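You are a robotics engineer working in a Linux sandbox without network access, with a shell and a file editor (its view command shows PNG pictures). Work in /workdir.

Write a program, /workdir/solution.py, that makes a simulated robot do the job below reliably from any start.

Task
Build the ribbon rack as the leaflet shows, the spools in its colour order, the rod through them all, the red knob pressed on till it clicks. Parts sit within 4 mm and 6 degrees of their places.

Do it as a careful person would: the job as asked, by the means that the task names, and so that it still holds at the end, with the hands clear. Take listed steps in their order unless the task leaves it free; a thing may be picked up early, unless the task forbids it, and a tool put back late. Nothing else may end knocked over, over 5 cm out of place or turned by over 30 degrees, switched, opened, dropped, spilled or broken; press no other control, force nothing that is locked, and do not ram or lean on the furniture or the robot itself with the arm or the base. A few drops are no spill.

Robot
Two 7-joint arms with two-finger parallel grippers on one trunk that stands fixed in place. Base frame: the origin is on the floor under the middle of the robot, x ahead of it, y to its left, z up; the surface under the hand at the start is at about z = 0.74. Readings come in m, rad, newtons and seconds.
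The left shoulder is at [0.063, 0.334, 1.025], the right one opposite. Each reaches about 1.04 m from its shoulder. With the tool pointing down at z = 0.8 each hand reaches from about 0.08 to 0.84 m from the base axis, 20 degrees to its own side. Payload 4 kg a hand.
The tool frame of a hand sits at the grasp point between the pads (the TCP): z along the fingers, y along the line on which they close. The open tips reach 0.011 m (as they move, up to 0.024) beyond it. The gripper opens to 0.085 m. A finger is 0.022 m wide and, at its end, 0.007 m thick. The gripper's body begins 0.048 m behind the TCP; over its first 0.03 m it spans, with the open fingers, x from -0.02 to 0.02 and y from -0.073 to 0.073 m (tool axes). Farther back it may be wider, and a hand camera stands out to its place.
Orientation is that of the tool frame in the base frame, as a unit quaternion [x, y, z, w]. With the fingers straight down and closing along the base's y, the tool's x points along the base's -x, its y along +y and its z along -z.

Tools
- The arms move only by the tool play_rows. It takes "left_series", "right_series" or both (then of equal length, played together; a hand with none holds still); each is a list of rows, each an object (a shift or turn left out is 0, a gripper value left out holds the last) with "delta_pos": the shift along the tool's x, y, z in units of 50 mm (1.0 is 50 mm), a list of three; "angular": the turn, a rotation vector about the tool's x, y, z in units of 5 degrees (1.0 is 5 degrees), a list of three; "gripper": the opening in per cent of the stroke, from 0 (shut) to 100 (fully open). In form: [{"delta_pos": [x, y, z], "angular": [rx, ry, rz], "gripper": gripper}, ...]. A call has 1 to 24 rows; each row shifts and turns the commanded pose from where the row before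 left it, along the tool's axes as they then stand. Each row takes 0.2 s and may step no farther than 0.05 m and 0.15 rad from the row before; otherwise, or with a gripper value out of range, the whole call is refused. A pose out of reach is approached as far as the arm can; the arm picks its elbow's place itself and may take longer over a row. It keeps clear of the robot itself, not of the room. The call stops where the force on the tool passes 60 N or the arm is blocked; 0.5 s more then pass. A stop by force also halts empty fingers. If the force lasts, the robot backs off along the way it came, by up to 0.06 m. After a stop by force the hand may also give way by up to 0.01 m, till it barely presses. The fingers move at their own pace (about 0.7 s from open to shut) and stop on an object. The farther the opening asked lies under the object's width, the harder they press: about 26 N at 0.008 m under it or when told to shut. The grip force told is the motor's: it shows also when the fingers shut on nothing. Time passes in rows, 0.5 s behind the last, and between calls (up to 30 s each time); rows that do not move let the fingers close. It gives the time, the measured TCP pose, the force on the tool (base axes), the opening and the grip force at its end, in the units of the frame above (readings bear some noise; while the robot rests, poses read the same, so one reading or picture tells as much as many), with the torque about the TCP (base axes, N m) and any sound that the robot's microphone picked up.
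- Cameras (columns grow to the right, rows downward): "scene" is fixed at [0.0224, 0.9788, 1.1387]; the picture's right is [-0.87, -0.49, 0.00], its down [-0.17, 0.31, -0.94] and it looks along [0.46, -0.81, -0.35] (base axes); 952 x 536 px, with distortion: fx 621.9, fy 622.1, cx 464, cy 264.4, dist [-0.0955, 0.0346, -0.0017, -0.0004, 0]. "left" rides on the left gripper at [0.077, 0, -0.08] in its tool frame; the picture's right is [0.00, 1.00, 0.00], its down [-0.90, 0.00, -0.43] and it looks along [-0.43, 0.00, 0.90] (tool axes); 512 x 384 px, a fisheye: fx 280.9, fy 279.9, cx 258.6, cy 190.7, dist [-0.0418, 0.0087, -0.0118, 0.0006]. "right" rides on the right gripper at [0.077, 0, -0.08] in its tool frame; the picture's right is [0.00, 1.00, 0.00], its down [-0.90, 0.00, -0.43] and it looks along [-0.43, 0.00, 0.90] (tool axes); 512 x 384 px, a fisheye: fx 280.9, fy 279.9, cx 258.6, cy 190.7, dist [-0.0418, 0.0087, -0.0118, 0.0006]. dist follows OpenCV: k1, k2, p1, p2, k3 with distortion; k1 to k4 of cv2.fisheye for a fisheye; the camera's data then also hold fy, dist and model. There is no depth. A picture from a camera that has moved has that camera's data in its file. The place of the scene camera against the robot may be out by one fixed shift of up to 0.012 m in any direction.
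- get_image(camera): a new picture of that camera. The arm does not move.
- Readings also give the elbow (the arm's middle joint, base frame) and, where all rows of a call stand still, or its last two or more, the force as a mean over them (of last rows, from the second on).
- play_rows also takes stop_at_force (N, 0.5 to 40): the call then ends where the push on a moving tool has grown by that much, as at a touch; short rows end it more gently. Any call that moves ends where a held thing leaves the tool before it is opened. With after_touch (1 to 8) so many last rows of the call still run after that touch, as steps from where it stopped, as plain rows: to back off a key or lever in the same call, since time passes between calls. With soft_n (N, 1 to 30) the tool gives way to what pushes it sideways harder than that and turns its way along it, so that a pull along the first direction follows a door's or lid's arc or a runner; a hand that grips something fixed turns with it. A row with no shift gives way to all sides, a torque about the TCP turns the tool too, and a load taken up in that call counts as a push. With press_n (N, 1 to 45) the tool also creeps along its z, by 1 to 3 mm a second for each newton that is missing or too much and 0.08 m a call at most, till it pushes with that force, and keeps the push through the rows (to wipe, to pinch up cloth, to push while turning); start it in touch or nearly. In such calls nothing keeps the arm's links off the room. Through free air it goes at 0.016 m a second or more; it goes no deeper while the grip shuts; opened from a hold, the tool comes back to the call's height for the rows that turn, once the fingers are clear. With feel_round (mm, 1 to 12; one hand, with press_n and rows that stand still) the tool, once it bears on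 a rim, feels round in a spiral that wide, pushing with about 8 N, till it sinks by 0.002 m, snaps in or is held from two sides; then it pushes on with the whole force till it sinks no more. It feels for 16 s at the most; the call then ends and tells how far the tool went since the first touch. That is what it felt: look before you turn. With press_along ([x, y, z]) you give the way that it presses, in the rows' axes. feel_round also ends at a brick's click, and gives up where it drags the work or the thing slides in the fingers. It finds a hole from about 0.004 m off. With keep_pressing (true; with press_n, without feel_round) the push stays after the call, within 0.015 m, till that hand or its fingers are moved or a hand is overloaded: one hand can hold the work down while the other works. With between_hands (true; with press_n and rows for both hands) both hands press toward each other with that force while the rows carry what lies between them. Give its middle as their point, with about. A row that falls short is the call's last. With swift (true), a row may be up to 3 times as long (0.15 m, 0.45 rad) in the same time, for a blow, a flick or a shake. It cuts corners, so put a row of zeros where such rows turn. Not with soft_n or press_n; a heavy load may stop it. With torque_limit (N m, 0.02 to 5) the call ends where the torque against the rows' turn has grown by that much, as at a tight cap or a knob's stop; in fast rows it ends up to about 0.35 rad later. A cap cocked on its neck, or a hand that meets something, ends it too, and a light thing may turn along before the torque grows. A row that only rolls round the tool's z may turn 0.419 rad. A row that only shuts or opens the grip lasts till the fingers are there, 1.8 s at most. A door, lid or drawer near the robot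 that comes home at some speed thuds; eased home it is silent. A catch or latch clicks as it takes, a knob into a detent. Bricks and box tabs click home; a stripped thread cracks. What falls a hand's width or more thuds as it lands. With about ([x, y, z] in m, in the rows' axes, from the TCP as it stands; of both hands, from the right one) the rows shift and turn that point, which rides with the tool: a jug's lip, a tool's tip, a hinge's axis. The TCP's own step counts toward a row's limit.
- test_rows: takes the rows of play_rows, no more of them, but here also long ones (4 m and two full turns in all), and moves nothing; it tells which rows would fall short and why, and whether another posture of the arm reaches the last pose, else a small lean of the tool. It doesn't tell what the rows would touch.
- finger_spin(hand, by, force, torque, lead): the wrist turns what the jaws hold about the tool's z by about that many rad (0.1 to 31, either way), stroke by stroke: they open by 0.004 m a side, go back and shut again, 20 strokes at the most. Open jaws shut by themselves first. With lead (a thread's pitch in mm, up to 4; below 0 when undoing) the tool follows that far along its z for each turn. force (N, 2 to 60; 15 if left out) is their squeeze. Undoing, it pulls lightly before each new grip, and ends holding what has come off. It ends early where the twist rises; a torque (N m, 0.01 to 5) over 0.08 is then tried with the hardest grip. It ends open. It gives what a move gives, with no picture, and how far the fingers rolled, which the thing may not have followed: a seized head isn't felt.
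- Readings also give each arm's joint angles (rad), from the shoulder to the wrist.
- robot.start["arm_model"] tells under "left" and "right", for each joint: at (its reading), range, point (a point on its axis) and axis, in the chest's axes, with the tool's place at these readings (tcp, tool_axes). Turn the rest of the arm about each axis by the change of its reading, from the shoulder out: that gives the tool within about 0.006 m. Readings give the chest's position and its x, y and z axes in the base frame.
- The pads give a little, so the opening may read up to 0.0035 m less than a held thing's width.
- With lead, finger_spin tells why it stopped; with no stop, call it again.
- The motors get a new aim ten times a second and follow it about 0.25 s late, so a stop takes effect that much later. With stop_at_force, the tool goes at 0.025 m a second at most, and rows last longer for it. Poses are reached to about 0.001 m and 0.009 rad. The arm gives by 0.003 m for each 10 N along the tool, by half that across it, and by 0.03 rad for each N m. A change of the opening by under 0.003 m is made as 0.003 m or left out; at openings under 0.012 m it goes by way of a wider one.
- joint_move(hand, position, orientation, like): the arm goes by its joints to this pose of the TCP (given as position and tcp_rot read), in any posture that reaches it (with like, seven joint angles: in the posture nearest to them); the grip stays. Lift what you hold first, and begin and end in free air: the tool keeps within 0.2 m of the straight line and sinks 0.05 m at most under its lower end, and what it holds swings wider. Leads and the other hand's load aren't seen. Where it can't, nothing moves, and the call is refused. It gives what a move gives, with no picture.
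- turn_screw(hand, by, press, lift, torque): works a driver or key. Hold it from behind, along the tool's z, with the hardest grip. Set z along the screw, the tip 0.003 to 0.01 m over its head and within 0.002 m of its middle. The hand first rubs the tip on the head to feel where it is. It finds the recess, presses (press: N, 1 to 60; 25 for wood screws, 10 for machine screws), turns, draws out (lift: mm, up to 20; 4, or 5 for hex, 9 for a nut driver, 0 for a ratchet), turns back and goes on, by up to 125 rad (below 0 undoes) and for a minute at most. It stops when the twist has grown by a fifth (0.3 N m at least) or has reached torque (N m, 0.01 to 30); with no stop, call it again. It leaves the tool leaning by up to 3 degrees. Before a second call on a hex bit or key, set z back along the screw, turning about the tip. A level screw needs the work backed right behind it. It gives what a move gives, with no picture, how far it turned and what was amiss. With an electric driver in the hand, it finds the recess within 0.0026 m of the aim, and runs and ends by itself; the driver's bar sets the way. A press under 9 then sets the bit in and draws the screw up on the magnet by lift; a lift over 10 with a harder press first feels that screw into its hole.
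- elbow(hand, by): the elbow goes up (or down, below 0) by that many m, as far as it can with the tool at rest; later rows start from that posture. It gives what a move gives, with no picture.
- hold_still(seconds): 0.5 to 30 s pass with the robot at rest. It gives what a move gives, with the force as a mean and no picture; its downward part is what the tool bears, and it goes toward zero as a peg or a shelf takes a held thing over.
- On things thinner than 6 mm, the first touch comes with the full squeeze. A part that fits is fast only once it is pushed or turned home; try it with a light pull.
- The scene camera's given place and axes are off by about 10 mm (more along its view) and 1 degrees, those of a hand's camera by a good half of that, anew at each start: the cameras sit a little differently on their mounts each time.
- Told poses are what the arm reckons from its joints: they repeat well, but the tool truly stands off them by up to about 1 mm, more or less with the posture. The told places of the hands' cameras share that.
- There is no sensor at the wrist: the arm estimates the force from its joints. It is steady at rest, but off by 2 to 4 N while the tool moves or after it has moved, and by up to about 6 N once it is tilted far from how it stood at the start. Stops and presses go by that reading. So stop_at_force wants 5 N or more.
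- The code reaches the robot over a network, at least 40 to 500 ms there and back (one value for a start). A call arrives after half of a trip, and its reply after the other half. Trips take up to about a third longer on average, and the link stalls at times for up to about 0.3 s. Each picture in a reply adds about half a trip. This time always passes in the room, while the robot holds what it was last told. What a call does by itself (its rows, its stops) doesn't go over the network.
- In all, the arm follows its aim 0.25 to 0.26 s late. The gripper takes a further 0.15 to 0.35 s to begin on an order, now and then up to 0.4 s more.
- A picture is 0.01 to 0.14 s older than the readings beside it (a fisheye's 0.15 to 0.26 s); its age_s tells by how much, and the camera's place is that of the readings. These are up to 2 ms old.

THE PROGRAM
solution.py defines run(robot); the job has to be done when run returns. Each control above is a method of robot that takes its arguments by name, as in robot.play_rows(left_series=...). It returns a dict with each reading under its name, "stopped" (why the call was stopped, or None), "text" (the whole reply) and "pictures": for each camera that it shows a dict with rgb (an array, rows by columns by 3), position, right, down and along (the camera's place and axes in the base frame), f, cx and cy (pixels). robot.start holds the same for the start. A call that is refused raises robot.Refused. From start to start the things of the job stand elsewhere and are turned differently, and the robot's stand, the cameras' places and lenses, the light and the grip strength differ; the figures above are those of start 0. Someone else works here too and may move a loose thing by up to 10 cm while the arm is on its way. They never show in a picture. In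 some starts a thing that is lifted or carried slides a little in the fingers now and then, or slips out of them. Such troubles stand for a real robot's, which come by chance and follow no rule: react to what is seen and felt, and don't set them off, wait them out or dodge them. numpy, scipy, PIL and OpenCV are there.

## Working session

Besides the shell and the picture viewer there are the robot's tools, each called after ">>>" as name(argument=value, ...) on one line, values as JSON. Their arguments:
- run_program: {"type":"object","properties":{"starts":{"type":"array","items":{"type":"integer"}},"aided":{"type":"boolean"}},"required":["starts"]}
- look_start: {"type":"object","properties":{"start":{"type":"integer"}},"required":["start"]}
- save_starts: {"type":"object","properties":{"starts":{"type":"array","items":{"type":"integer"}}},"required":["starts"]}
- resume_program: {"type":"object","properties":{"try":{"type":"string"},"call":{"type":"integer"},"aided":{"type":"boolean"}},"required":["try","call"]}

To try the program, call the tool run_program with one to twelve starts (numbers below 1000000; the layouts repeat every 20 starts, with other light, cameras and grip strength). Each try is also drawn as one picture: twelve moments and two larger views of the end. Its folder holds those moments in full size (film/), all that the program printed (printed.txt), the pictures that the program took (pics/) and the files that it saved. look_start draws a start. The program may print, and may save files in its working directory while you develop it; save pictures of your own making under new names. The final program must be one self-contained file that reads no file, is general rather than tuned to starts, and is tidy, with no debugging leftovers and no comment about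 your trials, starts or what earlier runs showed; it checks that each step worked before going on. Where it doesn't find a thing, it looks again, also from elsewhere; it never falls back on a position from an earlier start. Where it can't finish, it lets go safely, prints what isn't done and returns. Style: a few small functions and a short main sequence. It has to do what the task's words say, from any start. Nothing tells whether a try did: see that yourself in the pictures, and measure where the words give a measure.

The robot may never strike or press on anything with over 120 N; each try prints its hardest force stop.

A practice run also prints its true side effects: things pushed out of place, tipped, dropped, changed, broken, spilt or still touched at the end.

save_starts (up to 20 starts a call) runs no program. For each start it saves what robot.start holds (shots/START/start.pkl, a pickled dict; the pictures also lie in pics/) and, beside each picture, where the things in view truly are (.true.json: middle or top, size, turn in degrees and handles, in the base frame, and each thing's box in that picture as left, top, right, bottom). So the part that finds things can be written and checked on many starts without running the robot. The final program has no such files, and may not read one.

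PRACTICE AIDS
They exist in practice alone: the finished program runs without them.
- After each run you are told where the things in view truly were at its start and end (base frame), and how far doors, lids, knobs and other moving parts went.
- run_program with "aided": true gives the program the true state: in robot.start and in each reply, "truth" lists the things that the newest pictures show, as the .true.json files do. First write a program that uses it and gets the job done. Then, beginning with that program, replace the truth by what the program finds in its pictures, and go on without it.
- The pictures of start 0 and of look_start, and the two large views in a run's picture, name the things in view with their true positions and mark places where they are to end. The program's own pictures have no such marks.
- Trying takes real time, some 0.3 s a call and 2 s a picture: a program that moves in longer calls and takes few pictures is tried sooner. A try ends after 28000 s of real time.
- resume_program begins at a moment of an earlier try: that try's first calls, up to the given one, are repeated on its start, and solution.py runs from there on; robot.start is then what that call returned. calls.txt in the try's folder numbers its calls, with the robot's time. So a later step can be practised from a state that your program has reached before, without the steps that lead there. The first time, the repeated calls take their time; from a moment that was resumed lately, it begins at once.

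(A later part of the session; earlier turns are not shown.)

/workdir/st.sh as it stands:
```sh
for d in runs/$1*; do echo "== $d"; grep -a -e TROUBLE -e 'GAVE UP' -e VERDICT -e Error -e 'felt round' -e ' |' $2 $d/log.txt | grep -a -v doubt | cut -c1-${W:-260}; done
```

>>> run_program(starts=[53,56,1020,59,60,61,62,63,64,65,66,67], aided=true)

```text
start 53: the program ran to its end; ended at 699 s after 455 calls; force stops 0; side effects: none; picture: runs/028_start53/film.png
truly, at the start (base frame, m): ribbon rack base middle [0.541, 0.064, 0.754], turned -99.0 degrees; rack end middle [0.565, 0.444, 0.784], turned -85.0 degrees; guide bar middle [0.478, 0.386, 0.757], turned -85.0 degrees; rack end middle [0.574, 0.345, 0.784], turned -85.0 degrees; guide bar middle [0.434, 0.382, 0.757], turned -85.0 degrees; pink ribbon spool middle [0.466, -0.201, 0.775], turned 159.0 degrees; orange ribbon spool middle [0.581, -0.18, 0.775], turned 159.0 degrees; yellow ribbon spool middle [0.538, -0.292, 0.775], turned 159.0 degrees; green ribbon spool middle [0.488, -0.145, 0.775], turned 159.0 degrees; blue ribbon spool middle [0.424, -0.313, 0.775], turned 159.0 degrees; purple ribbon spool middle [0.56, -0.236, 0.775], turned 159.0 degrees; spool rod middle [0.387, 0.377, 0.764], turned -99.0 degrees; red end knob middle [0.416, -0.149, 0.765], turned 70.0 degrees; white ribbon spool middle [0.445, -0.257, 0.775], turned 159.0 degrees; ribbon spool board middle [0.483, -0.239, 0.75], turned -111.0 degrees; rack parts board middle [0.498, 0.388, 0.75], turned -85.0 degrees
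truly, at the end (base frame, m): ribbon rack base middle [0.541, 0.062, 0.754], turned -99.0 degrees; rack end middle [0.557, 0.156, 0.78], turned -99.0 degrees; guide bar middle [0.589, 0.053, 0.773], turned -99.0 degrees; rack end middle [0.525, -0.033, 0.78], turned -99.0 degrees; guide bar middle [0.493, 0.069, 0.773], turned -99.0 degrees; pink ribbon spool middle [0.554, 0.134, 0.783], turned 171.0 degrees; orange ribbon spool middle [0.549, 0.106, 0.783], turned 171.0 degrees; yellow ribbon spool middle [0.543, 0.076, 0.783], turned 171.0 degrees; green ribbon spool middle [0.539, 0.048, 0.783], turned 171.0 degrees; blue ribbon spool middle [0.535, 0.02, 0.783], turned 171.0 degrees; purple ribbon spool middle [0.53, -0.009, 0.783], turned 171.0 degrees; spool rod middle [0.541, 0.066, 0.783], turned -9.0 degrees; red end knob middle [0.522, -0.052, 0.783], turned -8.0 degrees; white ribbon spool middle [0.443, -0.256, 0.775], turned -21.0 degrees; ribbon spool board middle [0.482, -0.239, 0.75], turned -111.0 degrees; rack parts board middle [0.497, 0.388, 0.75], turned -85.0 degrees

start 56: the program ran to its end; ended at 991 s after 472 calls; force stops 0; side effects: none; picture: runs/028_start56/film.png
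truly, at the start (base frame, m): ribbon rack base middle [0.488, 0.011, 0.754], turned -87.0 degrees; rack end middle [0.498, 0.409, 0.784], turned -67.0 degrees; guide bar middle [0.433, 0.327, 0.757], turned -67.0 degrees; rack end middle [0.537, 0.317, 0.784], turned -67.0 degrees; guide bar middle [0.393, 0.31, 0.757], turned -67.0 degrees; pink ribbon spool middle [0.39, -0.277, 0.775], turned -160.0 degrees; orange ribbon spool middle [0.463, -0.186, 0.775], turned -160.0 degrees; yellow ribbon spool middle [0.505, -0.299, 0.775], turned -160.0 degrees; green ribbon spool middle [0.37, -0.221, 0.775], turned -160.0 degrees; blue ribbon spool middle [0.432, -0.39, 0.775], turned -160.0 degrees; purple ribbon spool middle [0.484, -0.243, 0.775], turned -160.0 degrees; spool rod middle [0.348, 0.291, 0.764], turned -81.0 degrees; red end knob middle [0.318, -0.272, 0.765], turned 111.0 degrees; white ribbon spool middle [0.411, -0.334, 0.775], turned -160.0 degrees; ribbon spool board middle [0.428, -0.295, 0.75], turned -70.0 degrees; rack parts board middle [0.452, 0.335, 0.75], turned -67.0 degrees
truly, at the end (base frame, m): ribbon rack base middle [0.488, 0.011, 0.754], turned -87.0 degrees; rack end middle [0.498, 0.409, 0.784], turned -67.0 degrees; guide bar middle [0.433, 0.327, 0.757], turned -67.0 degrees; rack end middle [0.494, -0.038, 0.774], turned -103.0 degrees; guide bar middle [0.393, 0.31, 0.757], turned -67.0 degrees; pink ribbon spool middle [0.39, -0.277, 0.775], turned -160.0 degrees; orange ribbon spool middle [0.463, -0.186, 0.775], turned -160.0 degrees; yellow ribbon spool middle [0.505, -0.299, 0.775], turned -160.0 degrees; green ribbon spool middle [0.37, -0.221, 0.775], turned -160.0 degrees; blue ribbon spool middle [0.432,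 -0.39, 0.775], turned -160.0 degrees; purple ribbon spool middle [0.484, -0.243, 0.775], turned -160.0 degrees; spool rod middle [0.348, 0.291, 0.764], turned -150.0 degrees; red end knob middle [0.318, -0.272, 0.765], turned 111.0 degrees; white ribbon spool middle [0.411, -0.334, 0.775], turned -160.0 degrees; rack parts board middle [0.452, 0.335, 0.75], turned -67.0 degrees; ribbon spool board middle [0.428, -0.295, 0.75], turned -70.0 degrees
Stopped: it is nowhere to be seen
Not fitted: right end, left end, pink spool, orange spool, yellow spool, green spool, blue spool, purple spool, far bar, near bar, rod, knob

start 1020: the program ran to its end; ended at 904 s after 500 calls; force stops 0; side effects: none; picture: runs/028_start1020/film.png
truly, at the start (base frame, m): ribbon rack base middle [0.428, 0.185, 0.754], turned -97.0 degrees; rack end middle [0.475, 0.55, 0.784], turned -86.0 degrees; guide bar middle [0.386, 0.494, 0.757], turned -86.0 degrees; rack end middle [0.482, 0.45, 0.784], turned -86.0 degrees; guide bar middle [0.343, 0.491, 0.757], turned -86.0 degrees; pink ribbon spool middle [0.362, -0.092, 0.775], turned 176.0 degrees; orange ribbon spool middle [0.466, -0.039, 0.775], turned 176.0 degrees; yellow ribbon spool middle [0.458, -0.158, 0.775], turned 176.0 degrees; green ribbon spool middle [0.366, -0.032, 0.775], turned 176.0 degrees; blue ribbon spool middle [0.354, -0.211, 0.775], turned 176.0 degrees; purple ribbon spool middle [0.462, -0.098, 0.775], turned 176.0 degrees; spool rod middle [0.295, 0.487, 0.764], turned -100.0 degrees; red end knob middle [0.299, -0.057, 0.765], turned 86.0 degrees; white ribbon spool middle [0.358, -0.151, 0.775], turned 176.0 degrees; ribbon spool board middle [0.389, -0.123, 0.75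], turned -94.0 degrees; ribbon rack leaflet middle [0.726, 0.182, 0.873], turned -98.0 degrees
truly, at the end (base frame, m): ribbon rack base middle [0.428, 0.181, 0.754], turned -97.0 degrees; rack end middle [0.439, 0.276, 0.78], turned -97.0 degrees; guide bar middle [0.476, 0.174, 0.773], turned -96.0 degrees; rack end middle [0.417, 0.085, 0.78], turned -97.0 degrees; guide bar middle [0.379, 0.186, 0.773], turned -97.0 degrees; pink ribbon spool middle [0.438, 0.254, 0.783], turned 173.0 degrees; orange ribbon spool middle [0.434, 0.225, 0.783], turned 173.0 degrees; yellow ribbon spool middle [0.43, 0.196, 0.783], turned 174.0 degrees; green ribbon spool middle [0.428, 0.166, 0.783], turned 173.0 degrees; blue ribbon spool middle [0.423, 0.137, 0.783], turned -6.0 degrees; purple ribbon spool middle [0.419, 0.108, 0.783], turned -7.0 degrees; spool rod middle [0.428, 0.185, 0.783], turned -6.0 degrees; red end knob middle [0.415, 0.067, 0.783], turned -5.0 degrees; white ribbon spool middle [0.355, -0.151, 0.775], turned -4.0 degrees; rack parts board middle [0.407, 0.495, 0.75], turned -86.0 degrees; ribbon spool board middle [0.388, -0.123, 0.75], turned -94.0 degrees

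start 59: the program ran to its end; ended at 669 s after 451 calls; force stops 0; side effects: none; picture: runs/028_start59/film.png
truly, at the start (base frame, m): ribbon rack base middle [0.532, 0.071, 0.754], turned -99.0 degrees; rack end middle [0.583, 0.404, 0.784], turned -98.0 degrees; guide bar middle [0.485, 0.368, 0.757], turned -98.0 degrees; rack end middle [0.569, 0.305, 0.784], turned -98.0 degrees; guide bar middle [0.441, 0.374, 0.757], turned -98.0 degrees; pink ribbon spool middle [0.463, -0.199, 0.775], turned 174.0 degrees; orange ribbon spool middle [0.568, -0.15, 0.775], turned 174.0 degrees; yellow ribbon spool middle [0.556, -0.269, 0.775], turned 174.0 degrees; green ribbon spool middle [0.469, -0.14, 0.775], turned 174.0 degrees; blue ribbon spool middle [0.451, -0.319, 0.775], turned 174.0 degrees; purple ribbon spool middle [0.562, -0.209, 0.775], turned 174.0 degrees; spool rod middle [0.394, 0.38, 0.764], turned -112.0 degrees; red end knob middle [0.4, -0.163, 0.765], turned 85.0 degrees; white ribbon spool middle [0.457, -0.259, 0.775], turned 174.0 degrees; ribbon spool board middle [0.489, -0.232, 0.75], turned -96.0 degrees; rack parts board middle [0.505, 0.365, 0.75], turned -98.0 degrees
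truly, at the end (base frame, m): ribbon rack base middle [0.532, 0.07, 0.754], turned -99.0 degrees; rack end middle [0.517, -0.025, 0.78], turned -99.0 degrees; guide bar middle [0.58, 0.061, 0.773], turned -99.0 degrees; rack end middle [0.547, 0.164, 0.78], turned -99.0 degrees; guide bar middle [0.483, 0.077, 0.773], turned -99.0 degrees; pink ribbon spool middle [0.545, 0.142, 0.783], turned 171.0 degrees; orange ribbon spool middle [0.54, 0.114, 0.783], turned 171.0 degrees; yellow ribbon spool middle [0.536, 0.085, 0.782], turned 171.0 degrees; green ribbon spool middle [0.531, 0.056, 0.783], turned 171.0 degrees; blue ribbon spool middle [0.526, 0.028, 0.783], turned 171.0 degrees; purple ribbon spool middle [0.521, -0.001, 0.783], turned 171.0 degrees; spool rod middle [0.532, 0.074, 0.783], turned 171.0 degrees; red end knob middle [0.513, -0.043, 0.783], turned 171.0 degrees; white ribbon spool middle [0.457, -0.259, 0.775], turned 174.0 degrees; ribbon spool board middle [0.489, -0.232, 0.75], turned -96.0 degrees; rack parts board middle [0.503, 0.365, 0.75], turned -98.0 degrees

start 60: the program ran to its end; ended at 791 s after 497 calls; force stops 0; side effects: none; picture: runs/028_start60/film.png
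truly, at the start (base frame, m): ribbon rack base middle [0.428, 0.185, 0.754], turned -97.0 degrees; rack end middle [0.474, 0.55, 0.784], turned -86.0 degrees; guide bar middle [0.386, 0.494, 0.757], turned -86.0 degrees; rack end middle [0.482, 0.45, 0.784], turned -86.0 degrees; guide bar middle [0.342, 0.491, 0.757], turned -86.0 degrees; pink ribbon spool middle [0.362, -0.091, 0.775], turned 176.0 degrees; orange ribbon spool middle [0.466, -0.038, 0.775], turned 176.0 degrees; yellow ribbon spool middle [0.458, -0.158, 0.775], turned 176.0 degrees; green ribbon spool middle [0.366, -0.032, 0.775], turned 176.0 degrees; blue ribbon spool middle [0.354, -0.211, 0.775], turned 176.0 degrees; purple ribbon spool middle [0.462, -0.098, 0.775], turned 176.0 degrees; spool rod middle [0.294, 0.487, 0.764], turned -100.0 degrees; red end knob middle [0.299, -0.057, 0.765], turned 86.0 degrees; white ribbon spool middle [0.358, -0.151, 0.775], turned 176.0 degrees; ribbon spool board middle [0.389, -0.123, 0.75], turned -94.0 degrees; rack parts board middle [0.406, 0.495, 0.75], turned -86.0 degrees
truly, at the end (base frame, m): ribbon rack base middle [0.427, 0.184, 0.754], turned -96.0 degrees; rack end middle [0.438, 0.279, 0.78], turned -96.0 degrees; guide bar middle [0.476, 0.177, 0.773], turned -96.0 degrees; rack end middle [0.416, 0.088, 0.78], turned -96.0 degrees; guide bar middle [0.379, 0.188, 0.773], turned -96.0 degrees; pink ribbon spool middle [0.436, 0.257, 0.783], turned 174.0 degrees; orange ribbon spool middle [0.433, 0.228, 0.783], turned 174.0 degrees; yellow ribbon spool middle [0.43, 0.199, 0.783], turned 174.0 degrees; green ribbon spool middle [0.427, 0.17, 0.783], turned 173.0 degrees; blue ribbon spool middle [0.423, 0.14, 0.783], turned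 174.0 degrees; purple ribbon spool middle [0.419, 0.111, 0.783], turned -6.0 degrees; spool rod middle [0.428, 0.188, 0.783], turned -6.0 degrees; red end knob middle [0.415, 0.07, 0.783], turned 173.0 degrees; white ribbon spool middle [0.357, -0.151, 0.775], turned -4.0 degrees; rack parts board middle [0.406, 0.495, 0.75], turned -86.0 degrees; ribbon spool board middle [0.39, -0.123, 0.75], turned -94.0 degrees

start 61: the program ran to its end; ended at 749 s after 453 calls; force stops 0; side effects: none; picture: runs/028_start61/film.png
truly, at the start (base frame, m): ribbon rack base middle [0.545, 0.071, 0.754], turned -91.0 degrees; rack end middle [0.579, 0.409, 0.784], turned -96.0 degrees; guide bar middle [0.482, 0.368, 0.757], turned -96.0 degrees; rack end middle [0.569, 0.309, 0.784], turned -96.0 degrees; guide bar middle [0.438, 0.372, 0.757], turned -96.0 degrees; pink ribbon spool middle [0.446, -0.23, 0.775], turned -167.0 degrees; orange ribbon spool middle [0.53, -0.149, 0.775], turned -167.0 degrees; yellow ribbon spool middle [0.556, -0.266, 0.775], turned -167.0 degrees; green ribbon spool middle [0.432, -0.171, 0.775], turned -167.0 degrees; blue ribbon spool middle [0.472, -0.347, 0.775], turned -167.0 degrees; purple ribbon spool middle [0.543, -0.208, 0.775], turned -167.0 degrees; spool rod middle [0.391, 0.377, 0.764], turned -110.0 degrees; red end knob middle [0.375, -0.215, 0.765], turned 103.0 degrees; white ribbon spool middle [0.459, -0.288, 0.775], turned -167.0 degrees; ribbon spool board middle [0.481, -0.252, 0.75], turned -77.0 degrees; rack parts board middle [0.502, 0.366, 0.75], turned -96.0 degrees
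truly, at the end (base frame, m): ribbon rack base middle [0.545, 0.068, 0.754], turned -91.0 degrees; rack end middle [0.543, -0.028, 0.78], turned -91.0 degrees; guide bar middle [0.496, 0.068, 0.773], turned -91.0 degrees; rack end middle [0.546, 0.164, 0.78], turned -91.0 degrees; guide bar middle [0.594, 0.067, 0.773], turned -91.0 degrees; pink ribbon spool middle [0.547, 0.141, 0.783], turned 179.0 degrees; orange ribbon spool middle [0.547, 0.113, 0.783], turned 179.0 degrees; yellow ribbon spool middle [0.545, 0.083, 0.783], turned -1.0 degrees; green ribbon spool middle [0.545, 0.054, 0.783], turned 179.0 degrees; blue ribbon spool middle [0.544, 0.025, 0.783], turned -1.0 degrees; purple ribbon spool middle [0.545, -0.003, 0.783], turned 179.0 degrees; spool rod middle [0.545, 0.072, 0.783], turned -1.0 degrees; red end knob middle [0.543, -0.047, 0.783], turned 0.0 degrees; white ribbon spool middle [0.456, -0.288, 0.775], turned 13.0 degrees; rack parts board middle [0.502, 0.366, 0.75], turned -96.0 degrees; ribbon spool board middle [0.48, -0.252, 0.75], turned -77.0 degrees

start 62: the program ran to its end; ended at 1214 s after 775 calls; force stops 0; side effects: none; picture: runs/028_start62/film.png
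truly, at the start (base frame, m): ribbon rack base middle [0.425, 0.02, 0.754], turned -87.0 degrees; rack end middle [0.487, 0.352, 0.784], turned -98.0 degrees; guide bar middle [0.389, 0.315, 0.757], turned -98.0 degrees; rack end middle [0.473, 0.253, 0.784], turned -98.0 degrees; guide bar middle [0.345, 0.321, 0.757], turned -98.0 degrees; pink ribbon spool middle [0.353, -0.237, 0.775], turned 169.0 degrees; orange ribbon spool middle [0.462, -0.197, 0.775], turned 169.0 degrees; yellow ribbon spool middle [0.439, -0.315, 0.775], turned 169.0 degrees; green ribbon spool middle [0.364, -0.178, 0.775], turned 169.0 degrees; blue ribbon spool middle [0.33, -0.355, 0.775], turned 169.0 degrees; purple ribbon spool middle [0.451, -0.256, 0.775], turned 169.0 degrees; spool rod middle [0.298, 0.328, 0.764], turned -112.0 degrees; red end knob middle [0.294, -0.195, 0.765], turned 80.0 degrees; white ribbon spool middle [0.341, -0.296, 0.775], turned 169.0 degrees; ribbon spool board middle [0.376, -0.272, 0.75], turned -101.0 degrees; ribbon rack leaflet middle [0.7, 0.016, 0.873], turned -85.0 degrees
truly, at the end (base frame, m): ribbon rack base middle [0.426, 0.022, 0.754], turned -87.0 degrees; rack end middle [0.43, -0.074, 0.78], turned -87.0 degrees; guide bar middle [0.474, 0.025, 0.773], turned -87.0 degrees; rack end middle [0.421, 0.118, 0.78], turned -87.0 degrees; guide bar middle [0.377, 0.02, 0.773], turned -87.0 degrees; pink ribbon spool middle [0.423, 0.095, 0.783], turned -177.0 degrees; orange ribbon spool middle [0.423, 0.066, 0.783], turned 3.0 degrees; yellow ribbon spool middle [0.425, 0.035, 0.783], turned -177.0 degrees; green ribbon spool middle [0.427, 0.006, 0.783], turned -177.0 degrees; blue ribbon spool middle [0.427, -0.021, 0.783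], turned -178.0 degrees; purple ribbon spool middle [0.428, -0.051, 0.782], turned -177.0 degrees; spool rod middle [0.424, 0.043, 0.783], turned 2.0 degrees; red end knob middle [0.289, -0.001, 0.753], turned -179.0 degrees; rack parts board middle [0.409, 0.312, 0.75], turned -98.0 degrees; white ribbon spool middle [0.34, -0.296, 0.775], turned -11.0 degrees; ribbon spool board middle [0.376, -0.273, 0.75], turned -101.0 degrees
Stopped: it is not where it was
Not fitted: knob

start 63: the program ran to its end; ended at 869 s after 567 calls; force stops 0; side effects: none; picture: runs/028_start63/film.png
truly, at the start (base frame, m): ribbon rack base middle [0.538, 0.176, 0.754], turned -89.0 degrees; rack end middle [0.573, 0.504, 0.784], turned -90.0 degrees; guide bar middle [0.481, 0.454, 0.757], turned -90.0 degrees; rack end middle [0.573, 0.404, 0.784], turned -90.0 degrees; guide bar middle [0.437, 0.454, 0.757], turned -90.0 degrees; pink ribbon spool middle [0.452, -0.13, 0.775], turned -165.0 degrees; orange ribbon spool middle [0.533, -0.046, 0.775], turned -165.0 degrees; yellow ribbon spool middle [0.564, -0.162, 0.775], turned -165.0 degrees; green ribbon spool middle [0.436, -0.072, 0.775], turned -165.0 degrees; blue ribbon spool middle [0.483, -0.246, 0.775], turned -165.0 degrees; purple ribbon spool middle [0.549, -0.104, 0.775], turned -165.0 degrees; spool rod middle [0.389, 0.454, 0.764], turned -104.0 degrees; red end knob middle [0.381, -0.119, 0.765], turned 106.0 degrees; white ribbon spool middle [0.468, -0.188, 0.775], turned -165.0 degrees; ribbon spool board middle [0.488, -0.152, 0.75], turned -75.0 degrees; rack parts board middle [0.501, 0.454, 0.75], turned -90.0 degrees
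truly, at the end (base frame, m): ribbon rack base middle [0.539, 0.173, 0.754], turned -88.0 degrees; rack end middle [0.542, 0.077, 0.78], turned -88.0 degrees; guide bar middle [0.588, 0.174, 0.773], turned -88.0 degrees; rack end middle [0.536, 0.269, 0.78], turned -88.0 degrees; guide bar middle [0.491, 0.171, 0.773], turned -88.0 degrees; pink ribbon spool middle [0.537, 0.246, 0.783], turned 3.0 degrees; orange ribbon spool middle [0.538, 0.217, 0.783], turned -178.0 degrees; yellow ribbon spool middle [0.54, 0.187, 0.782], turned -178.0 degrees; green ribbon spool middle [0.541, 0.158, 0.783], turned -178.0 degrees; blue ribbon spool middle [0.542, 0.129, 0.783], turned -178.0 degrees; purple ribbon spool middle [0.541, 0.1, 0.783], turned 2.0 degrees; spool rod middle [0.539, 0.177, 0.783], turned 2.0 degrees; red end knob middle [0.543, 0.058, 0.783], turned -179.0 degrees; white ribbon spool middle [0.469, -0.188, 0.775], turned -165.0 degrees; ribbon spool board middle [0.489, -0.151, 0.75], turned -75.0 degrees; rack parts board middle [0.499, 0.454, 0.75], turned -90.0 degrees

start 64: the program ran to its end; ended at 1284 s after 683 calls; force stops 0; side effects: none; picture: runs/028_start64/film.png
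truly, at the start (base frame, m): ribbon rack base middle [0.477, 0.062, 0.754], turned -87.0 degrees; rack end middle [0.504, 0.431, 0.784], turned -79.0 degrees; guide bar middle [0.423, 0.364, 0.757], turned -79.0 degrees; rack end middle [0.523, 0.333, 0.784], turned -79.0 degrees; guide bar middle [0.38, 0.355, 0.757], turned -79.0 degrees; pink ribbon spool middle [0.404, -0.203, 0.775], turned -174.0 degrees; orange ribbon spool middle [0.497, -0.132, 0.775], turned -174.0 degrees; yellow ribbon spool middle [0.511, -0.251, 0.775], turned -174.0 degrees; green ribbon spool middle [0.398, -0.143, 0.775], turned -174.0 degrees; blue ribbon spool middle [0.418, -0.322, 0.775], turned -174.0 degrees; purple ribbon spool middle [0.504, -0.192, 0.775], turned -174.0 degrees; spool rod middle [0.333, 0.346, 0.764], turned -93.0 degrees; red end knob middle [0.336, -0.181, 0.765], turned 97.0 degrees; white ribbon spool middle [0.411, -0.263, 0.775], turned -174.0 degrees; ribbon rack leaflet middle [0.744, 0.069, 0.873], turned -93.0 degrees; ribbon spool board middle [0.437, -0.23, 0.75], turned -84.0 degrees
truly, at the end (base frame, m): ribbon rack base middle [0.475, 0.063, 0.754], turned -88.0 degrees; rack end middle [0.471, 0.158, 0.78], turned -88.0 degrees; guide bar middle [0.524, 0.064, 0.773], turned 92.0 degrees; rack end middle [0.479, -0.033, 0.78], turned -88.0 degrees; guide bar middle [0.426, 0.06, 0.773], turned 92.0 degrees; pink ribbon spool middle [0.471, 0.134, 0.782], turned -178.0 degrees; orange ribbon spool middle [0.472, 0.105, 0.782], turned -178.0 degrees; yellow ribbon spool middle [0.474, 0.077, 0.783], turned -178.0 degrees; green ribbon spool middle [0.475, 0.048, 0.783], turned -178.0 degrees; blue ribbon spool middle [0.476, 0.018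, 0.783], turned 2.0 degrees; purple ribbon spool middle [0.477, -0.01, 0.783], turned -178.0 degrees; spool rod middle [0.474, 0.066, 0.783], turned 2.0 degrees; red end knob middle [0.479, -0.053, 0.783], turned 2.0 degrees; white ribbon spool middle [0.408, -0.263, 0.775], turned 7.0 degrees; rack parts board middle [0.442, 0.366, 0.75], turned -79.0 degrees; ribbon spool board middle [0.436, -0.229, 0.75], turned -83.0 degrees

start 65: the program ran to its end; ended at 760 s after 477 calls; force stops 0; side effects: none; picture: runs/028_start65/film.png
truly, at the start (base frame, m): ribbon rack base middle [0.496, 0.069, 0.754], turned -94.0 degrees; rack end middle [0.526, 0.428, 0.784], turned -90.0 degrees; guide bar middle [0.434, 0.377, 0.757], turned -90.0 degrees; rack end middle [0.527, 0.328, 0.784], turned -90.0 degrees; guide bar middle [0.39, 0.377, 0.757], turned -90.0 degrees; pink ribbon spool middle [0.414, -0.208, 0.775], turned -163.0 degrees; orange ribbon spool middle [0.492, -0.121, 0.775], turned -163.0 degrees; yellow ribbon spool middle [0.527, -0.236, 0.775], turned -163.0 degrees; green ribbon spool middle [0.396, -0.151, 0.775], turned -163.0 degrees; blue ribbon spool middle [0.45, -0.323, 0.775], turned -163.0 degrees; purple ribbon spool middle [0.51, -0.178, 0.775], turned -163.0 degrees; spool rod middle [0.342, 0.377, 0.764], turned -104.0 degrees; red end knob middle [0.342, -0.199, 0.765], turned 108.0 degrees; white ribbon spool middle [0.432, -0.265, 0.775], turned -163.0 degrees; ribbon spool board middle [0.451, -0.228, 0.75], turned -73.0 degrees; rack parts board middle [0.454, 0.377, 0.75], turned -90.0 degrees
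truly, at the end (base frame, m): ribbon rack base middle [0.496, 0.07, 0.754], turned -94.0 degrees; rack end middle [0.49, -0.026, 0.78], turned -94.0 degrees; guide bar middle [0.545, 0.066, 0.773], turned -94.0 degrees; rack end middle [0.502, 0.165, 0.78], turned -94.0 degrees; guide bar middle [0.448, 0.072, 0.773], turned -94.0 degrees; pink ribbon spool middle [0.502, 0.143, 0.783], turned 176.0 degrees; orange ribbon spool middle [0.5, 0.114, 0.783], turned 176.0 degrees; yellow ribbon spool middle [0.497, 0.085, 0.783], turned -4.0 degrees; green ribbon spool middle [0.496, 0.056, 0.783], turned 176.0 degrees; blue ribbon spool middle [0.493, 0.027, 0.783], turned -4.0 degrees; purple ribbon spool middle [0.492, -0.002, 0.783], turned 176.0 degrees; spool rod middle [0.496, 0.074, 0.783], turned 176.0 degrees; red end knob middle [0.489, -0.045, 0.783], turned -3.0 degrees; white ribbon spool middle [0.429, -0.266, 0.775], turned 18.0 degrees; rack parts board middle [0.454, 0.377, 0.75], turned -90.0 degrees; ribbon spool board middle [0.449, -0.228, 0.75], turned -72.0 degrees

start 66: the program ran to its end; ended at 830 s after 466 calls; force stops 0; side effects: none; picture: runs/028_start66/film.png
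truly, at the start (base frame, m): ribbon rack base middle [0.546, 0.075, 0.754], turned -99.0 degrees; rack end middle [0.567, 0.421, 0.784], turned -88.0 degrees; guide bar middle [0.477, 0.368, 0.757], turned -88.0 degrees; rack end middle [0.571, 0.321, 0.784], turned -88.0 degrees; guide bar middle [0.433, 0.366, 0.757], turned -88.0 degrees; pink ribbon spool middle [0.46, -0.19, 0.775], turned 166.0 degrees; orange ribbon spool middle [0.572, -0.156, 0.775], turned 166.0 degrees; yellow ribbon spool middle [0.543, -0.273, 0.775], turned 166.0 degrees; green ribbon spool middle [0.475, -0.132, 0.775], turned 166.0 degrees; blue ribbon spool middle [0.431, -0.307, 0.775], turned 166.0 degrees; purple ribbon spool middle [0.557, -0.214, 0.775], turned 166.0 degrees; spool rod middle [0.385, 0.365, 0.764], turned -102.0 degrees; red end knob middle [0.404, -0.145, 0.765], turned 76.0 degrees; white ribbon spool middle [0.446, -0.248, 0.775], turned 166.0 degrees; rack parts board middle [0.497, 0.369, 0.75], turned -88.0 degrees; ribbon spool board middle [0.482, -0.226, 0.75], turned -104.0 degrees
truly, at the end (base frame, m): ribbon rack base middle [0.546, 0.072, 0.754], turned -98.0 degrees; rack end middle [0.56, 0.167, 0.78], turned -98.0 degrees; guide bar middle [0.593, 0.064, 0.773], turned -98.0 degrees; rack end middle [0.531, -0.023, 0.78], turned -98.0 degrees; guide bar middle [0.497, 0.079, 0.773], turned -98.0 degrees; pink ribbon spool middle [0.557, 0.145, 0.783], turned 172.0 degrees; orange ribbon spool middle [0.553, 0.116, 0.783], turned 171.0 degrees; yellow ribbon spool middle [0.549, 0.087, 0.783], turned 172.0 degrees; green ribbon spool middle [0.544, 0.059, 0.783], turned 172.0 degrees; blue ribbon spool middle [0.54, 0.03, 0.783],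 turned 172.0 degrees; purple ribbon spool middle [0.536, 0.0, 0.783], turned 172.0 degrees; spool rod middle [0.546, 0.076, 0.783], turned -8.0 degrees; red end knob middle [0.529, -0.041, 0.783], turned 171.0 degrees; white ribbon spool middle [0.445, -0.248, 0.775], turned -14.0 degrees; rack parts board middle [0.497, 0.368, 0.75], turned -88.0 degrees; ribbon spool board middle [0.482, -0.226, 0.75], turned -104.0 degrees

start 67: the program ran to its end; ended at 819 s after 467 calls; force stops 0; side effects: none; picture: runs/028_start67/film.png
truly, at the start (base frame, m): ribbon rack base middle [0.545, 0.06, 0.754], turned -71.0 degrees; rack end middle [0.577, 0.438, 0.784], turned -87.0 degrees; guide bar middle [0.487, 0.384, 0.757], turned -87.0 degrees; rack end middle [0.581, 0.338, 0.784], turned -87.0 degrees; guide bar middle [0.443, 0.381, 0.757], turned -87.0 degrees; pink ribbon spool middle [0.457, -0.206, 0.775], turned -177.0 degrees; orange ribbon spool middle [0.554, -0.142, 0.775], turned -177.0 degrees; yellow ribbon spool middle [0.56, -0.261, 0.775], turned -177.0 degrees; green ribbon spool middle [0.454, -0.146, 0.775], turned -177.0 degrees; blue ribbon spool middle [0.463, -0.326, 0.775], turned -177.0 degrees; purple ribbon spool middle [0.557, -0.202, 0.775], turned -177.0 degrees; spool rod middle [0.395, 0.379, 0.764], turned -102.0 degrees; red end knob middle [0.39, -0.179, 0.765], turned 93.0 degrees; white ribbon spool middle [0.46, -0.266, 0.775], turned -177.0 degrees; ribbon spool board middle [0.487, -0.235, 0.75], turned -87.0 degrees; rack parts board middle [0.507, 0.385, 0.75], turned -87.0 degrees
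truly, at the end (base frame, m): ribbon rack base middle [0.545, 0.059, 0.754], turned -71.0 degrees; rack end middle [0.513, 0.149, 0.78], turned -71.0 degrees; guide bar middle [0.591, 0.074, 0.773], turned -71.0 degrees; rack end middle [0.576, -0.032, 0.78], turned -71.0 degrees; guide bar middle [0.498, 0.041, 0.773], turned -71.0 degrees; pink ribbon spool middle [0.521, 0.128, 0.783], turned -161.0 degrees; orange ribbon spool middle [0.529, 0.1, 0.782], turned -161.0 degrees; yellow ribbon spool middle [0.539, 0.073, 0.783], turned -161.0 degrees; green ribbon spool middle [0.549, 0.045, 0.783], turned -161.0 degrees; blue ribbon spool middle [0.558, 0.018, 0.783], turned 19.0 degrees; purple ribbon spool middle [0.569, -0.009, 0.783], turned -161.0 degrees; spool rod middle [0.543, 0.062, 0.783], turned -161.0 degrees; red end knob middle [0.582, -0.05, 0.783], turned 20.0 degrees; white ribbon spool middle [0.458, -0.266, 0.775], turned 3.0 degrees; ribbon spool board middle [0.487, -0.235, 0.75], turned -87.0 degrees; rack parts board middle [0.505, 0.384, 0.75], turned -87.0 degrees
```

```bash
cd /workdir && W=210 sh st.sh 028
```

```text
== runs/028_start1020
#384 p92 TROUBLE fit_part rod it does not go through |spool rod [431, 203, 784] y-26.0 t89
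#500 p115 VERDICT   902.20 ['snap474'] rac:0.8 gui:1.2 rac:1.0 gui:1.0 pin:1.6 ora:1.2 yel:0.8 gre:1.9 blu:1.0 pur:1.2 spo:0.9 red:1.1 |
== runs/028_start53
#455 p103 VERDICT   698.30 ['snap426'] rac:1.3 gui:1.4 rac:1.0 gui:0.8 pin:1.8 ora:1.7 yel:0.7 gre:0.7 blu:1.4 pur:0.9 spo:1.0 red:1.5 |
== runs/028_start56
#53 p19 TROUBLE fit_part right end it slipped out of the fingers |rack end [494, -38, 774] y-103.0 t90
#156 p65 TROUBLE fit_part right end it is nowhere to be seen |rack end [494, -38, 774] y-103.0 t90
#187 p79 TROUBLE fit_part right end it is not where it was |rack end [494, -38, 774] y-103.0 t90; rack leafle [792, 33, 873] y-96.0 t0
#280 p119 TROUBLE fit_part right end it is nowhere to be seen |rack end [494, -38, 774] y-103.0 t90
#370 p159 TROUBLE fit_part right end it is nowhere to be seen |rack end [494, -38, 774] y-103.0 t90
#469 p202 TROUBLE fit_part right end it is nowhere to be seen |rack end [494, -38, 774] y-103.0 t90
#472 p204 VERDICT   989.50 [] rac:302.5 gui:319.0 rac:47.3 gui:305.5 pin:372.6 ora:241.7 yel:325.1 gre:248.0 blu:362.4 pur:182.0 spo:309.5 red:244.5 |rack end [494, -38, 774] y-103.0 t90
== runs/028_start59
#451 p101 VERDICT   667.50 ['snap421'] rac:0.2 gui:1.4 rac:0.8 gui:0.9 pin:1.8 ora:1.7 yel:2.4 gre:1.4 blu:1.4 pur:0.9 spo:1.0 red:1.2 |
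== runs/028_start60
#319 p74 TROUBLE fit_part near bar it slipped out of the fingers |
#497 p113 VERDICT   789.80 ['snap468'] rac:1.1 gui:1.9 rac:1.1 gui:1.3 pin:1.8 ora:1.7 yel:1.7 gre:1.7 blu:1.0 pur:1.1 spo:0.9 red:0.5 |
== runs/028_start61
#453 p102 VERDICT   747.10 ['snap424'] rac:0.3 gui:0.9 rac:0.7 gui:0.1 pin:1.0 ora:2.0 yel:0.8 gre:0.7 blu:0.7 pur:2.0 spo:0.7 red:0.7 |
== runs/028_start62
#411 p102 TROUBLE fit_part knob it slipped out of the fingers |red end kno [491, -105, 753] y23.0 t90
#523 p111 TROUBLE fit_part knob it did not click on |spool rod [424, 40, 783] y3.0 t90; red end kno [433, -113, 782] y150.0 t82
#637 p120 TROUBLE fit_part knob it did not click on |spool rod [425, 41, 783] y2.0 t90; red end kno [431, -103, 787] y-142.0 t85
#641 p120 TROUBLE fit_part knob it slipped out of the fingers |spool rod [425, 41, 783] y2.0 t90; red end kno [462, -293, 759] y-64.0 t90
#747 p129 TROUBLE fit_part knob it did not click on |spool rod [424, 43, 783] y2.0 t90; red end kno [431, -110, 792] y177.0 t114
#772 p135 TROUBLE fit_part knob it is not where it was |spool rod [424, 43, 783] y2.0 t90; red end kno [289, -1, 753] y-179.0 t90
#775 p137 VERDICT   1212.70 ['thud640'] rac:1.0 gui:1.0 rac:0.1 gui:0.6 pin:1.1 ora:1.0 yel:1.6 gre:1.6 blu:1.4 pur:2.4 spo:16.6 red:172.4 |spool rod [424, 43, 783] y2.0 t90; red end kno [289, -1, 753] y-179.0 
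== runs/028_start63
#50 p17 TROUBLE fit_part right end it slipped out of the fingers |rack end [570, 466, 757] y-90.0 t80
#86 p28 TROUBLE fit_part right end it is not where it was |rack end [373, 266, 745] y103.0 t90
#406 p90 TROUBLE fit_part near bar it slipped out of the fingers |guide bar [436, 463, 761] y-90.0 t3
#567 p127 VERDICT   867.60 ['snap538'] rac:0.4 gui:0.7 rac:0.4 gui:1.0 pin:0.9 ora:0.9 yel:2.2 gre:1.7 blu:1.7 pur:0.9 spo:0.7 red:0.8 |
== runs/028_start64
#417 p109 TROUBLE fit_part knob it slipped out of the fingers |red end kno [486, -64, 752] y-81.0 t0
#433 p116 TROUBLE fit_part knob it is not where it was |red end kno [486, -64, 752] y-81.0 t0
#453 p125 TROUBLE fit_part knob it is not where it was |red end kno [486, -64, 752] y-81.0 t0
#586 p144 TROUBLE fit_part knob it did not click on |guide bar [522, 65, 782] y91.0 t6; rack end [475, -32, 789] y-88.0 t9; blue spool [473, 21, 786] y-11.0 t93; purple spoo [473, -8, 788] y-165.0 t87; spool ro
#595 p145 TROUBLE fit_part knob it slipped out of the fingers |guide bar [522, 65, 782] y91.0 t6; rack end [475, -32, 789] y-88.0 t9; blue spool [473, 21, 786] y-11.0 t93; purple spoo [473, -8, 788] y-165.0 t87
#683 p158 VERDICT   1282.40 ['thud416', 'thud594', 'snap658'] rac:1.1 gui:0.7 rac:0.7 gui:1.3 pin:2.6 ora:2.6 yel:0.9 gre:0.9 blu:1.7 pur:0.9 spo:1.8 red:1.6 |
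== runs/028_start65
#70 p20 felt round right end [1.04 -0.22 -0.29 0.12 0.04 0.03]
#477 p103 VERDICT   758.40 ['snap449'] rac:0.7 gui:0.6 rac:1.0 gui:1.7 pin:1.3 ora:1.2 yel:0.7 gre:1.2 blu:0.6 pur:1.2 spo:0.8 red:1.4 |
== runs/028_start66
#56 p19 TROUBLE fit_part right end it slipped out of the fingers |
#94 p32 TROUBLE fit_part left end it slipped out of the fingers |
#466 p116 VERDICT   828.30 ['snap438'] rac:0.6 gui:1.9 rac:1.6 gui:0.5 pin:1.6 ora:1.4 yel:1.3 gre:1.4 blu:1.2 pur:0.5 spo:0.9 red:1.2 |
== runs/028_start67
#148 p39 TROUBLE fit_part orange spool it slipped out of the fingers |
#467 p107 VERDICT   817.00 ['snap439'] rac:1.1 gui:1.0 rac:0.3 gui:2.2 pin:0.8 ora:2.4 yel:1.4 gre:0.9 blu:1.3 pur:0.8 spo:1.5 red:0.9 |
```

```bash
cd /workdir && cat lg.sh; sh lg.sh 028_start62 395 775 | grep -v -e cand -e check | cut -c1-230
```

```text
grep -a -v -e cand -e stored runs/$1/log.txt | awk -v a=$2 -v b=$3 '{n=substr($1,2)+0} n>=a&&n<=b' | grep -a -v "${4:-check\|hang}" | cut -c1-${W:-190}; echo
#399 p100 bore 12.00 0.42 <295.3 -196.6 765.0 h-10.98>{red end k [295, -195, 765] y32.0 t90} [0.19 0.98 -0]
#399 p100 grasp knob -0.05 right True 16 [4.92 -0.88 0] -100.15 [-0 -4.66 18.94]
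#401 p101 pick knob 0.93 70 [1.98 -0.06 -0 -1.1] <295.8 -195.9 765.0 h-11.26>{red end k [295, -195, 765] y32.0 t90}
#403 p102 pick knob 0.97 68 [0.12 -0.32 -0 0.36] <295.9 -196.2 765.0 h-10.90>{red end k [295, -195, 765] y32.0 t90}
#408 p102 gripped right 26.00 [0.75 -0.12 -0.89 0 0.37 0.48]
#411 p102 TROUBLE fit_part knob it slipped out of the fingers |red end kno [491, -105, 753] y23.0 t90
#413 p103 base 0.99 103 [-0.06 0.28 0.03] <424.7 24.5 754.0 h2.89>{ribbon ra [425, 24, 754] y-87.0 t0}
#413 p103 TROUBLE? doubt ['near bar']
#421 p107 identify knob 0.91 <490.7 -103.0 753.4 h-156.47>{red end k [491, -105, 753] y23.0 t90} [0.4 -0.92 0.02]
#423 p108 bore -12.00 1.10 <490.4 -102.3 753.4 h-157.21>{red end k [491, -105, 753] y23.0 t90} [0.39 -0.92 0.02]
#423 p108 grasp knob 3.64 right True 16 [-5.87 -2.56 0] 113.53 [-0 -4.66 18.94]
#426 p109 pick knob 0.76 68 [0.12 -0.12 0 0.45] <490.5 -102.9 753.4 h-156.02>{red end k [491, -105, 753] y23.0 t90}
#428 p110 pick knob 0.74 70 [0.22 0.05 -0 0.39] <490.4 -103.0 753.4 h-155.62>{red end k [491, -105, 753] y23.0 t90}
#433 p110 gripped right 25.60 [0.56 0.92 -0.6 -0.16 -0.04 0.57]
#442 p110 gripped left 25.60 [-0.35 0.47 -0.42 -0.12 -0.29 0.19]
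#443 p111 measure knob [-1.25 -0.1 -2.35 0.01 1.52 -0.03] [0.5 -0.47 0.05] [31 6 48 0] [45 7 53 0] [0.1 0.87 -2.19 -1.52 -0.01 -0.03]
#493 p111 pressed False 28.63 [0.83 8.4 -2.54 -2.17 0.49 -0.95] <431.5 -82.4 780.9 h2.00>{red end k [432, -92, 779] y158.0 t84}
#495 p111    pull 26.54 7.99 -0.20
#497 p111    pull 23.54 6.92 -0.60
#499 p111    pull 19.75 6.21 -1.50
#501 p111    pull 16.04 6.34 -1.40
#503 p111    pull 11.29 6.62 -1.40
#505 p111    pull 7.14 6.61 -1.30
#507 p111    pull 2.89 6.60 -1.30
#509 p111    pull -0.98 5.01 -0.30
#511 p111    pull -1.00 1.72 -0.10
#513 p111    pull -0.66 -1.28 -0.10
#515 p111    pull -0.59 -3.61 -0.10
#517 p111    pull -0.91 -7.50 -0.10
#519 p111    pull -1.10 -9.77 -0.10
#521 p111    pull -0.31 -13.32 -0.10
#523 p111 TROUBLE fit_part knob it did not click on |spool rod [424, 40, 783] y3.0 t90; red end kno [433, -113, 782] y150.0 t82
#529 p112 base 0.99 100 [0.53 0.76 -0.24] <425.7 24.8 754.0 h2.70>{ribbon ra [425, 25, 754] y-87.0 t0}
#529 p112 TROUBLE? doubt ['near bar']
#544 p116 identify knob 0.93 <283.1 14.1 754.6 h3.96>{red end k [282, 15, 753] y-1.0 t90} [-0.07 0.98 -0.21]
#547 p117 bore 12.00 0.98 <282.5 13.5 754.6 h0.45>{red end k [282, 15, 753] y-1.0 t90} [-0.01 0.98 -0.21]
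#547 p117 grasp knob 16.68 right True 16 [-16.98 -1.18 0] 93.96 [-0 -4.66 18.94]
#550 p118 pick knob 0.67 70 [0.39 -2.74 0.58 -2.71] <282.5 16.8 754.6 h-178.82>{red end k [282, 15, 753] y-1.0 t90}
#552 p119 pick knob 0.51 72 [-0.1 -0.21 0.05 0.41] <282.6 17.1 754.6 h-178.40>{red end k [282, 15, 753] y-1.0 t90}
#556 p119 gripped right 26.00 [-0.24 0.58 0.94 -0.17 0.07 0.59]
#568 p119 gripped left 25.20 [0.19 0.81 -0.83 -0.08 -0.36 0.15]
#569 p120 measure knob [-0.56 0.49 3.93 -0.04 -6.95 0.13] [-0.75 -0.22 0.28] [32 7 48 0] [44 7 53 0] [-0.51 2.06 3.85 6.95 0.03 0.13]
#605 p120 pressed False 34.28 [1.16 7.93 -0.83 -2.11 0.54 -0.94] <431.6 -82.3 782.6 h2.05>{red end k [431, -81, 786] y-133.0 t82}
#607 p120    pull 32.33 7.72 1.00
#609 p120    pull 30.02 7.01 0.20
#611 p120    pull 26.75 5.63 -1.10
#613 p120    pull 22.53 4.63 -1.90
#615 p120    pull 18.47 4.00 -2.50
#617 p120    pull 13.81 3.37 -2.80
#619 p120    pull 9.00 3.50 -2.20
#621 p120    pull 5.89 3.47 -1.90
#623 p120    pull 2.27 2.66 -1.90
#625 p120    pull -0.39 0.36 0.30
#627 p120    pull -0.14 -2.98 0.30
#629 p120    pull -0.57 -5.76 0.30
#631 p120    pull -0.39 -8.56 0.30
#633 p120    pull 0.47 -11.87 -0.90
#635 p120    pull 0.80 -14.56 0.10
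#637 p120 TROUBLE fit_part knob it did not click on |spool rod [425, 41, 783] y2.0 t90; red end kno [431, -103, 787] y-142.0 t85
#641 p120 TROUBLE fit_part knob it slipped out of the fingers |spool rod [425, 41, 783] y2.0 t90; red end kno [462, -293, 759] y-64.0 t90
#645 p121 base 1.00 110 [1 -1.13 -0.33] <426.0 23.5 754.0 h2.65>{ribbon ra [426, 24, 754] y-87.0 t0}
#645 p121 TROUBLE? doubt ['near bar']
#653 p125 identify knob 0.89 <464.7 -291.7 759.2 h116.29>{red end k [462, -293, 759] y-64.0 t90} [-0.89 -0.44 0.1]
#655 p126 bore -12.00 1.11 <464.9 -291.8 759.2 h115.98>{red end k [462, -293, 759] y-64.0 t90} [-0.89 -0.44 0.1]
#655 p126 grasp knob 45.70 right True 16 [1.55 29.8 -0] 28.19 [-0 -9.5 17.87]
#658 p127 pick knob 0.74 62 [-0.03 3.41 -0.36 1.15] <461.6 -293.2 759.2 h117.49>{red end k [462, -293, 759] y-64.0 t90}
#660 p128 pick knob 0.71 42 [-0.09 -0.59 0.09 0.26] <462.2 -293.0 759.2 h117.76>{red end k [462, -293, 759] y-64.0 t90}
#664 p128 gripped right 26.00 [0.01 1.04 -1.69 -0.11 -0.03 -0.01]
#677 p128 gripped left 25.20 [0.41 0.69 0.05 0.03 -0.04 -0.08]
#678 p129 measure knob [-0.59 -0.04 -0.6 0 -0.49 0.01] [-0.51 0.41 0.3] [6 5 32 0] [34 6 57 0] [0.04 0.53 0.78 0.49 -0.01 0.01]
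#715 p129 pressed False 32.52 [2 8.32 3.39 -2.26 -0.15 -0.81] <433.0 -82.5 786.9 h2.13>{red end k [433, -86, 795] y176.0 t117}
#717 p129    pull 30.40 7.95 0.70
#719 p129    pull 28.29 7.46 0.30
#721 p129    pull 25.78 6.92 -0.10
#723 p129    pull 22.98 6.38 -0.70
#725 p129    pull 17.48 4.67 -2.30
#727 p129    pull 13.64 4.64 -2.30
#729 p129    pull 8.40 3.78 -2.70
#731 p129    pull 3.06 3.57 -2.50
#733 p129    pull -0.89 3.01 -2.40
#735 p129    pull -1.58 0.60 0.60
#737 p129    pull -0.94 -2.92 -0.50
#739 p129    pull -0.91 -5.79 0.20
#741 p129    pull -0.57 -8.80 0.20
#743 p129    pull -0.62 -11.82 -0.30
#745 p129    pull -0.45 -15.21 -0.30
#747 p129 TROUBLE fit_part knob it did not click on |spool rod [424, 43, 783] y2.0 t90; red end kno [431, -110, 792] y177.0 t114
#753 p130 base 1.00 97 [0.37 -1.97 -0.43] <425.9 22.0 754.0 h2.52>{ribbon ra [426, 22, 754] y-87.0 t0}
#766 p133 identify knob 0.88 <289.9 -1.4 755.2 h81.62>{red end k [289, -1, 753] y-179.0 t90} [-0.19 0.03 -0.98]
#769 p134 bore -12.00 1.12 <291.5 -0.6 755.2 h81.26>{red end k [289, -1, 753] y-179.0 t90} [-0.19 0.03 -0.98]
#769 p134 grasp knob 77.16 left False 16 [1.6 10.89 -0] 126.62 [-0 -20.52 0]
#772 p135 pick knob 0.47 68 [-0.34 -0.31 -1.88 0.03] <291.6 -0.6 755.2 h81.81>{red end k [289, -1, 753] y-179.0 t90}
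#772 p135 TROUBLE fit_part knob it is not where it was |spool rod [424, 43, 783] y2.0 t90; red end kno [289, -1, 753] y-179.0 t90
#775 p137 VERDICT   1212.70 ['thud640'] rac:1.0 gui:1.0 rac:0.1 gui:0.6 pin:1.1 ora:1.0 yel:1.6 gre:1.6 blu:1.4 pur:2.4 spo:16.6 red:172.4 |spool rod [424, 43, 783] y2.0 t90; red end kno [28
```

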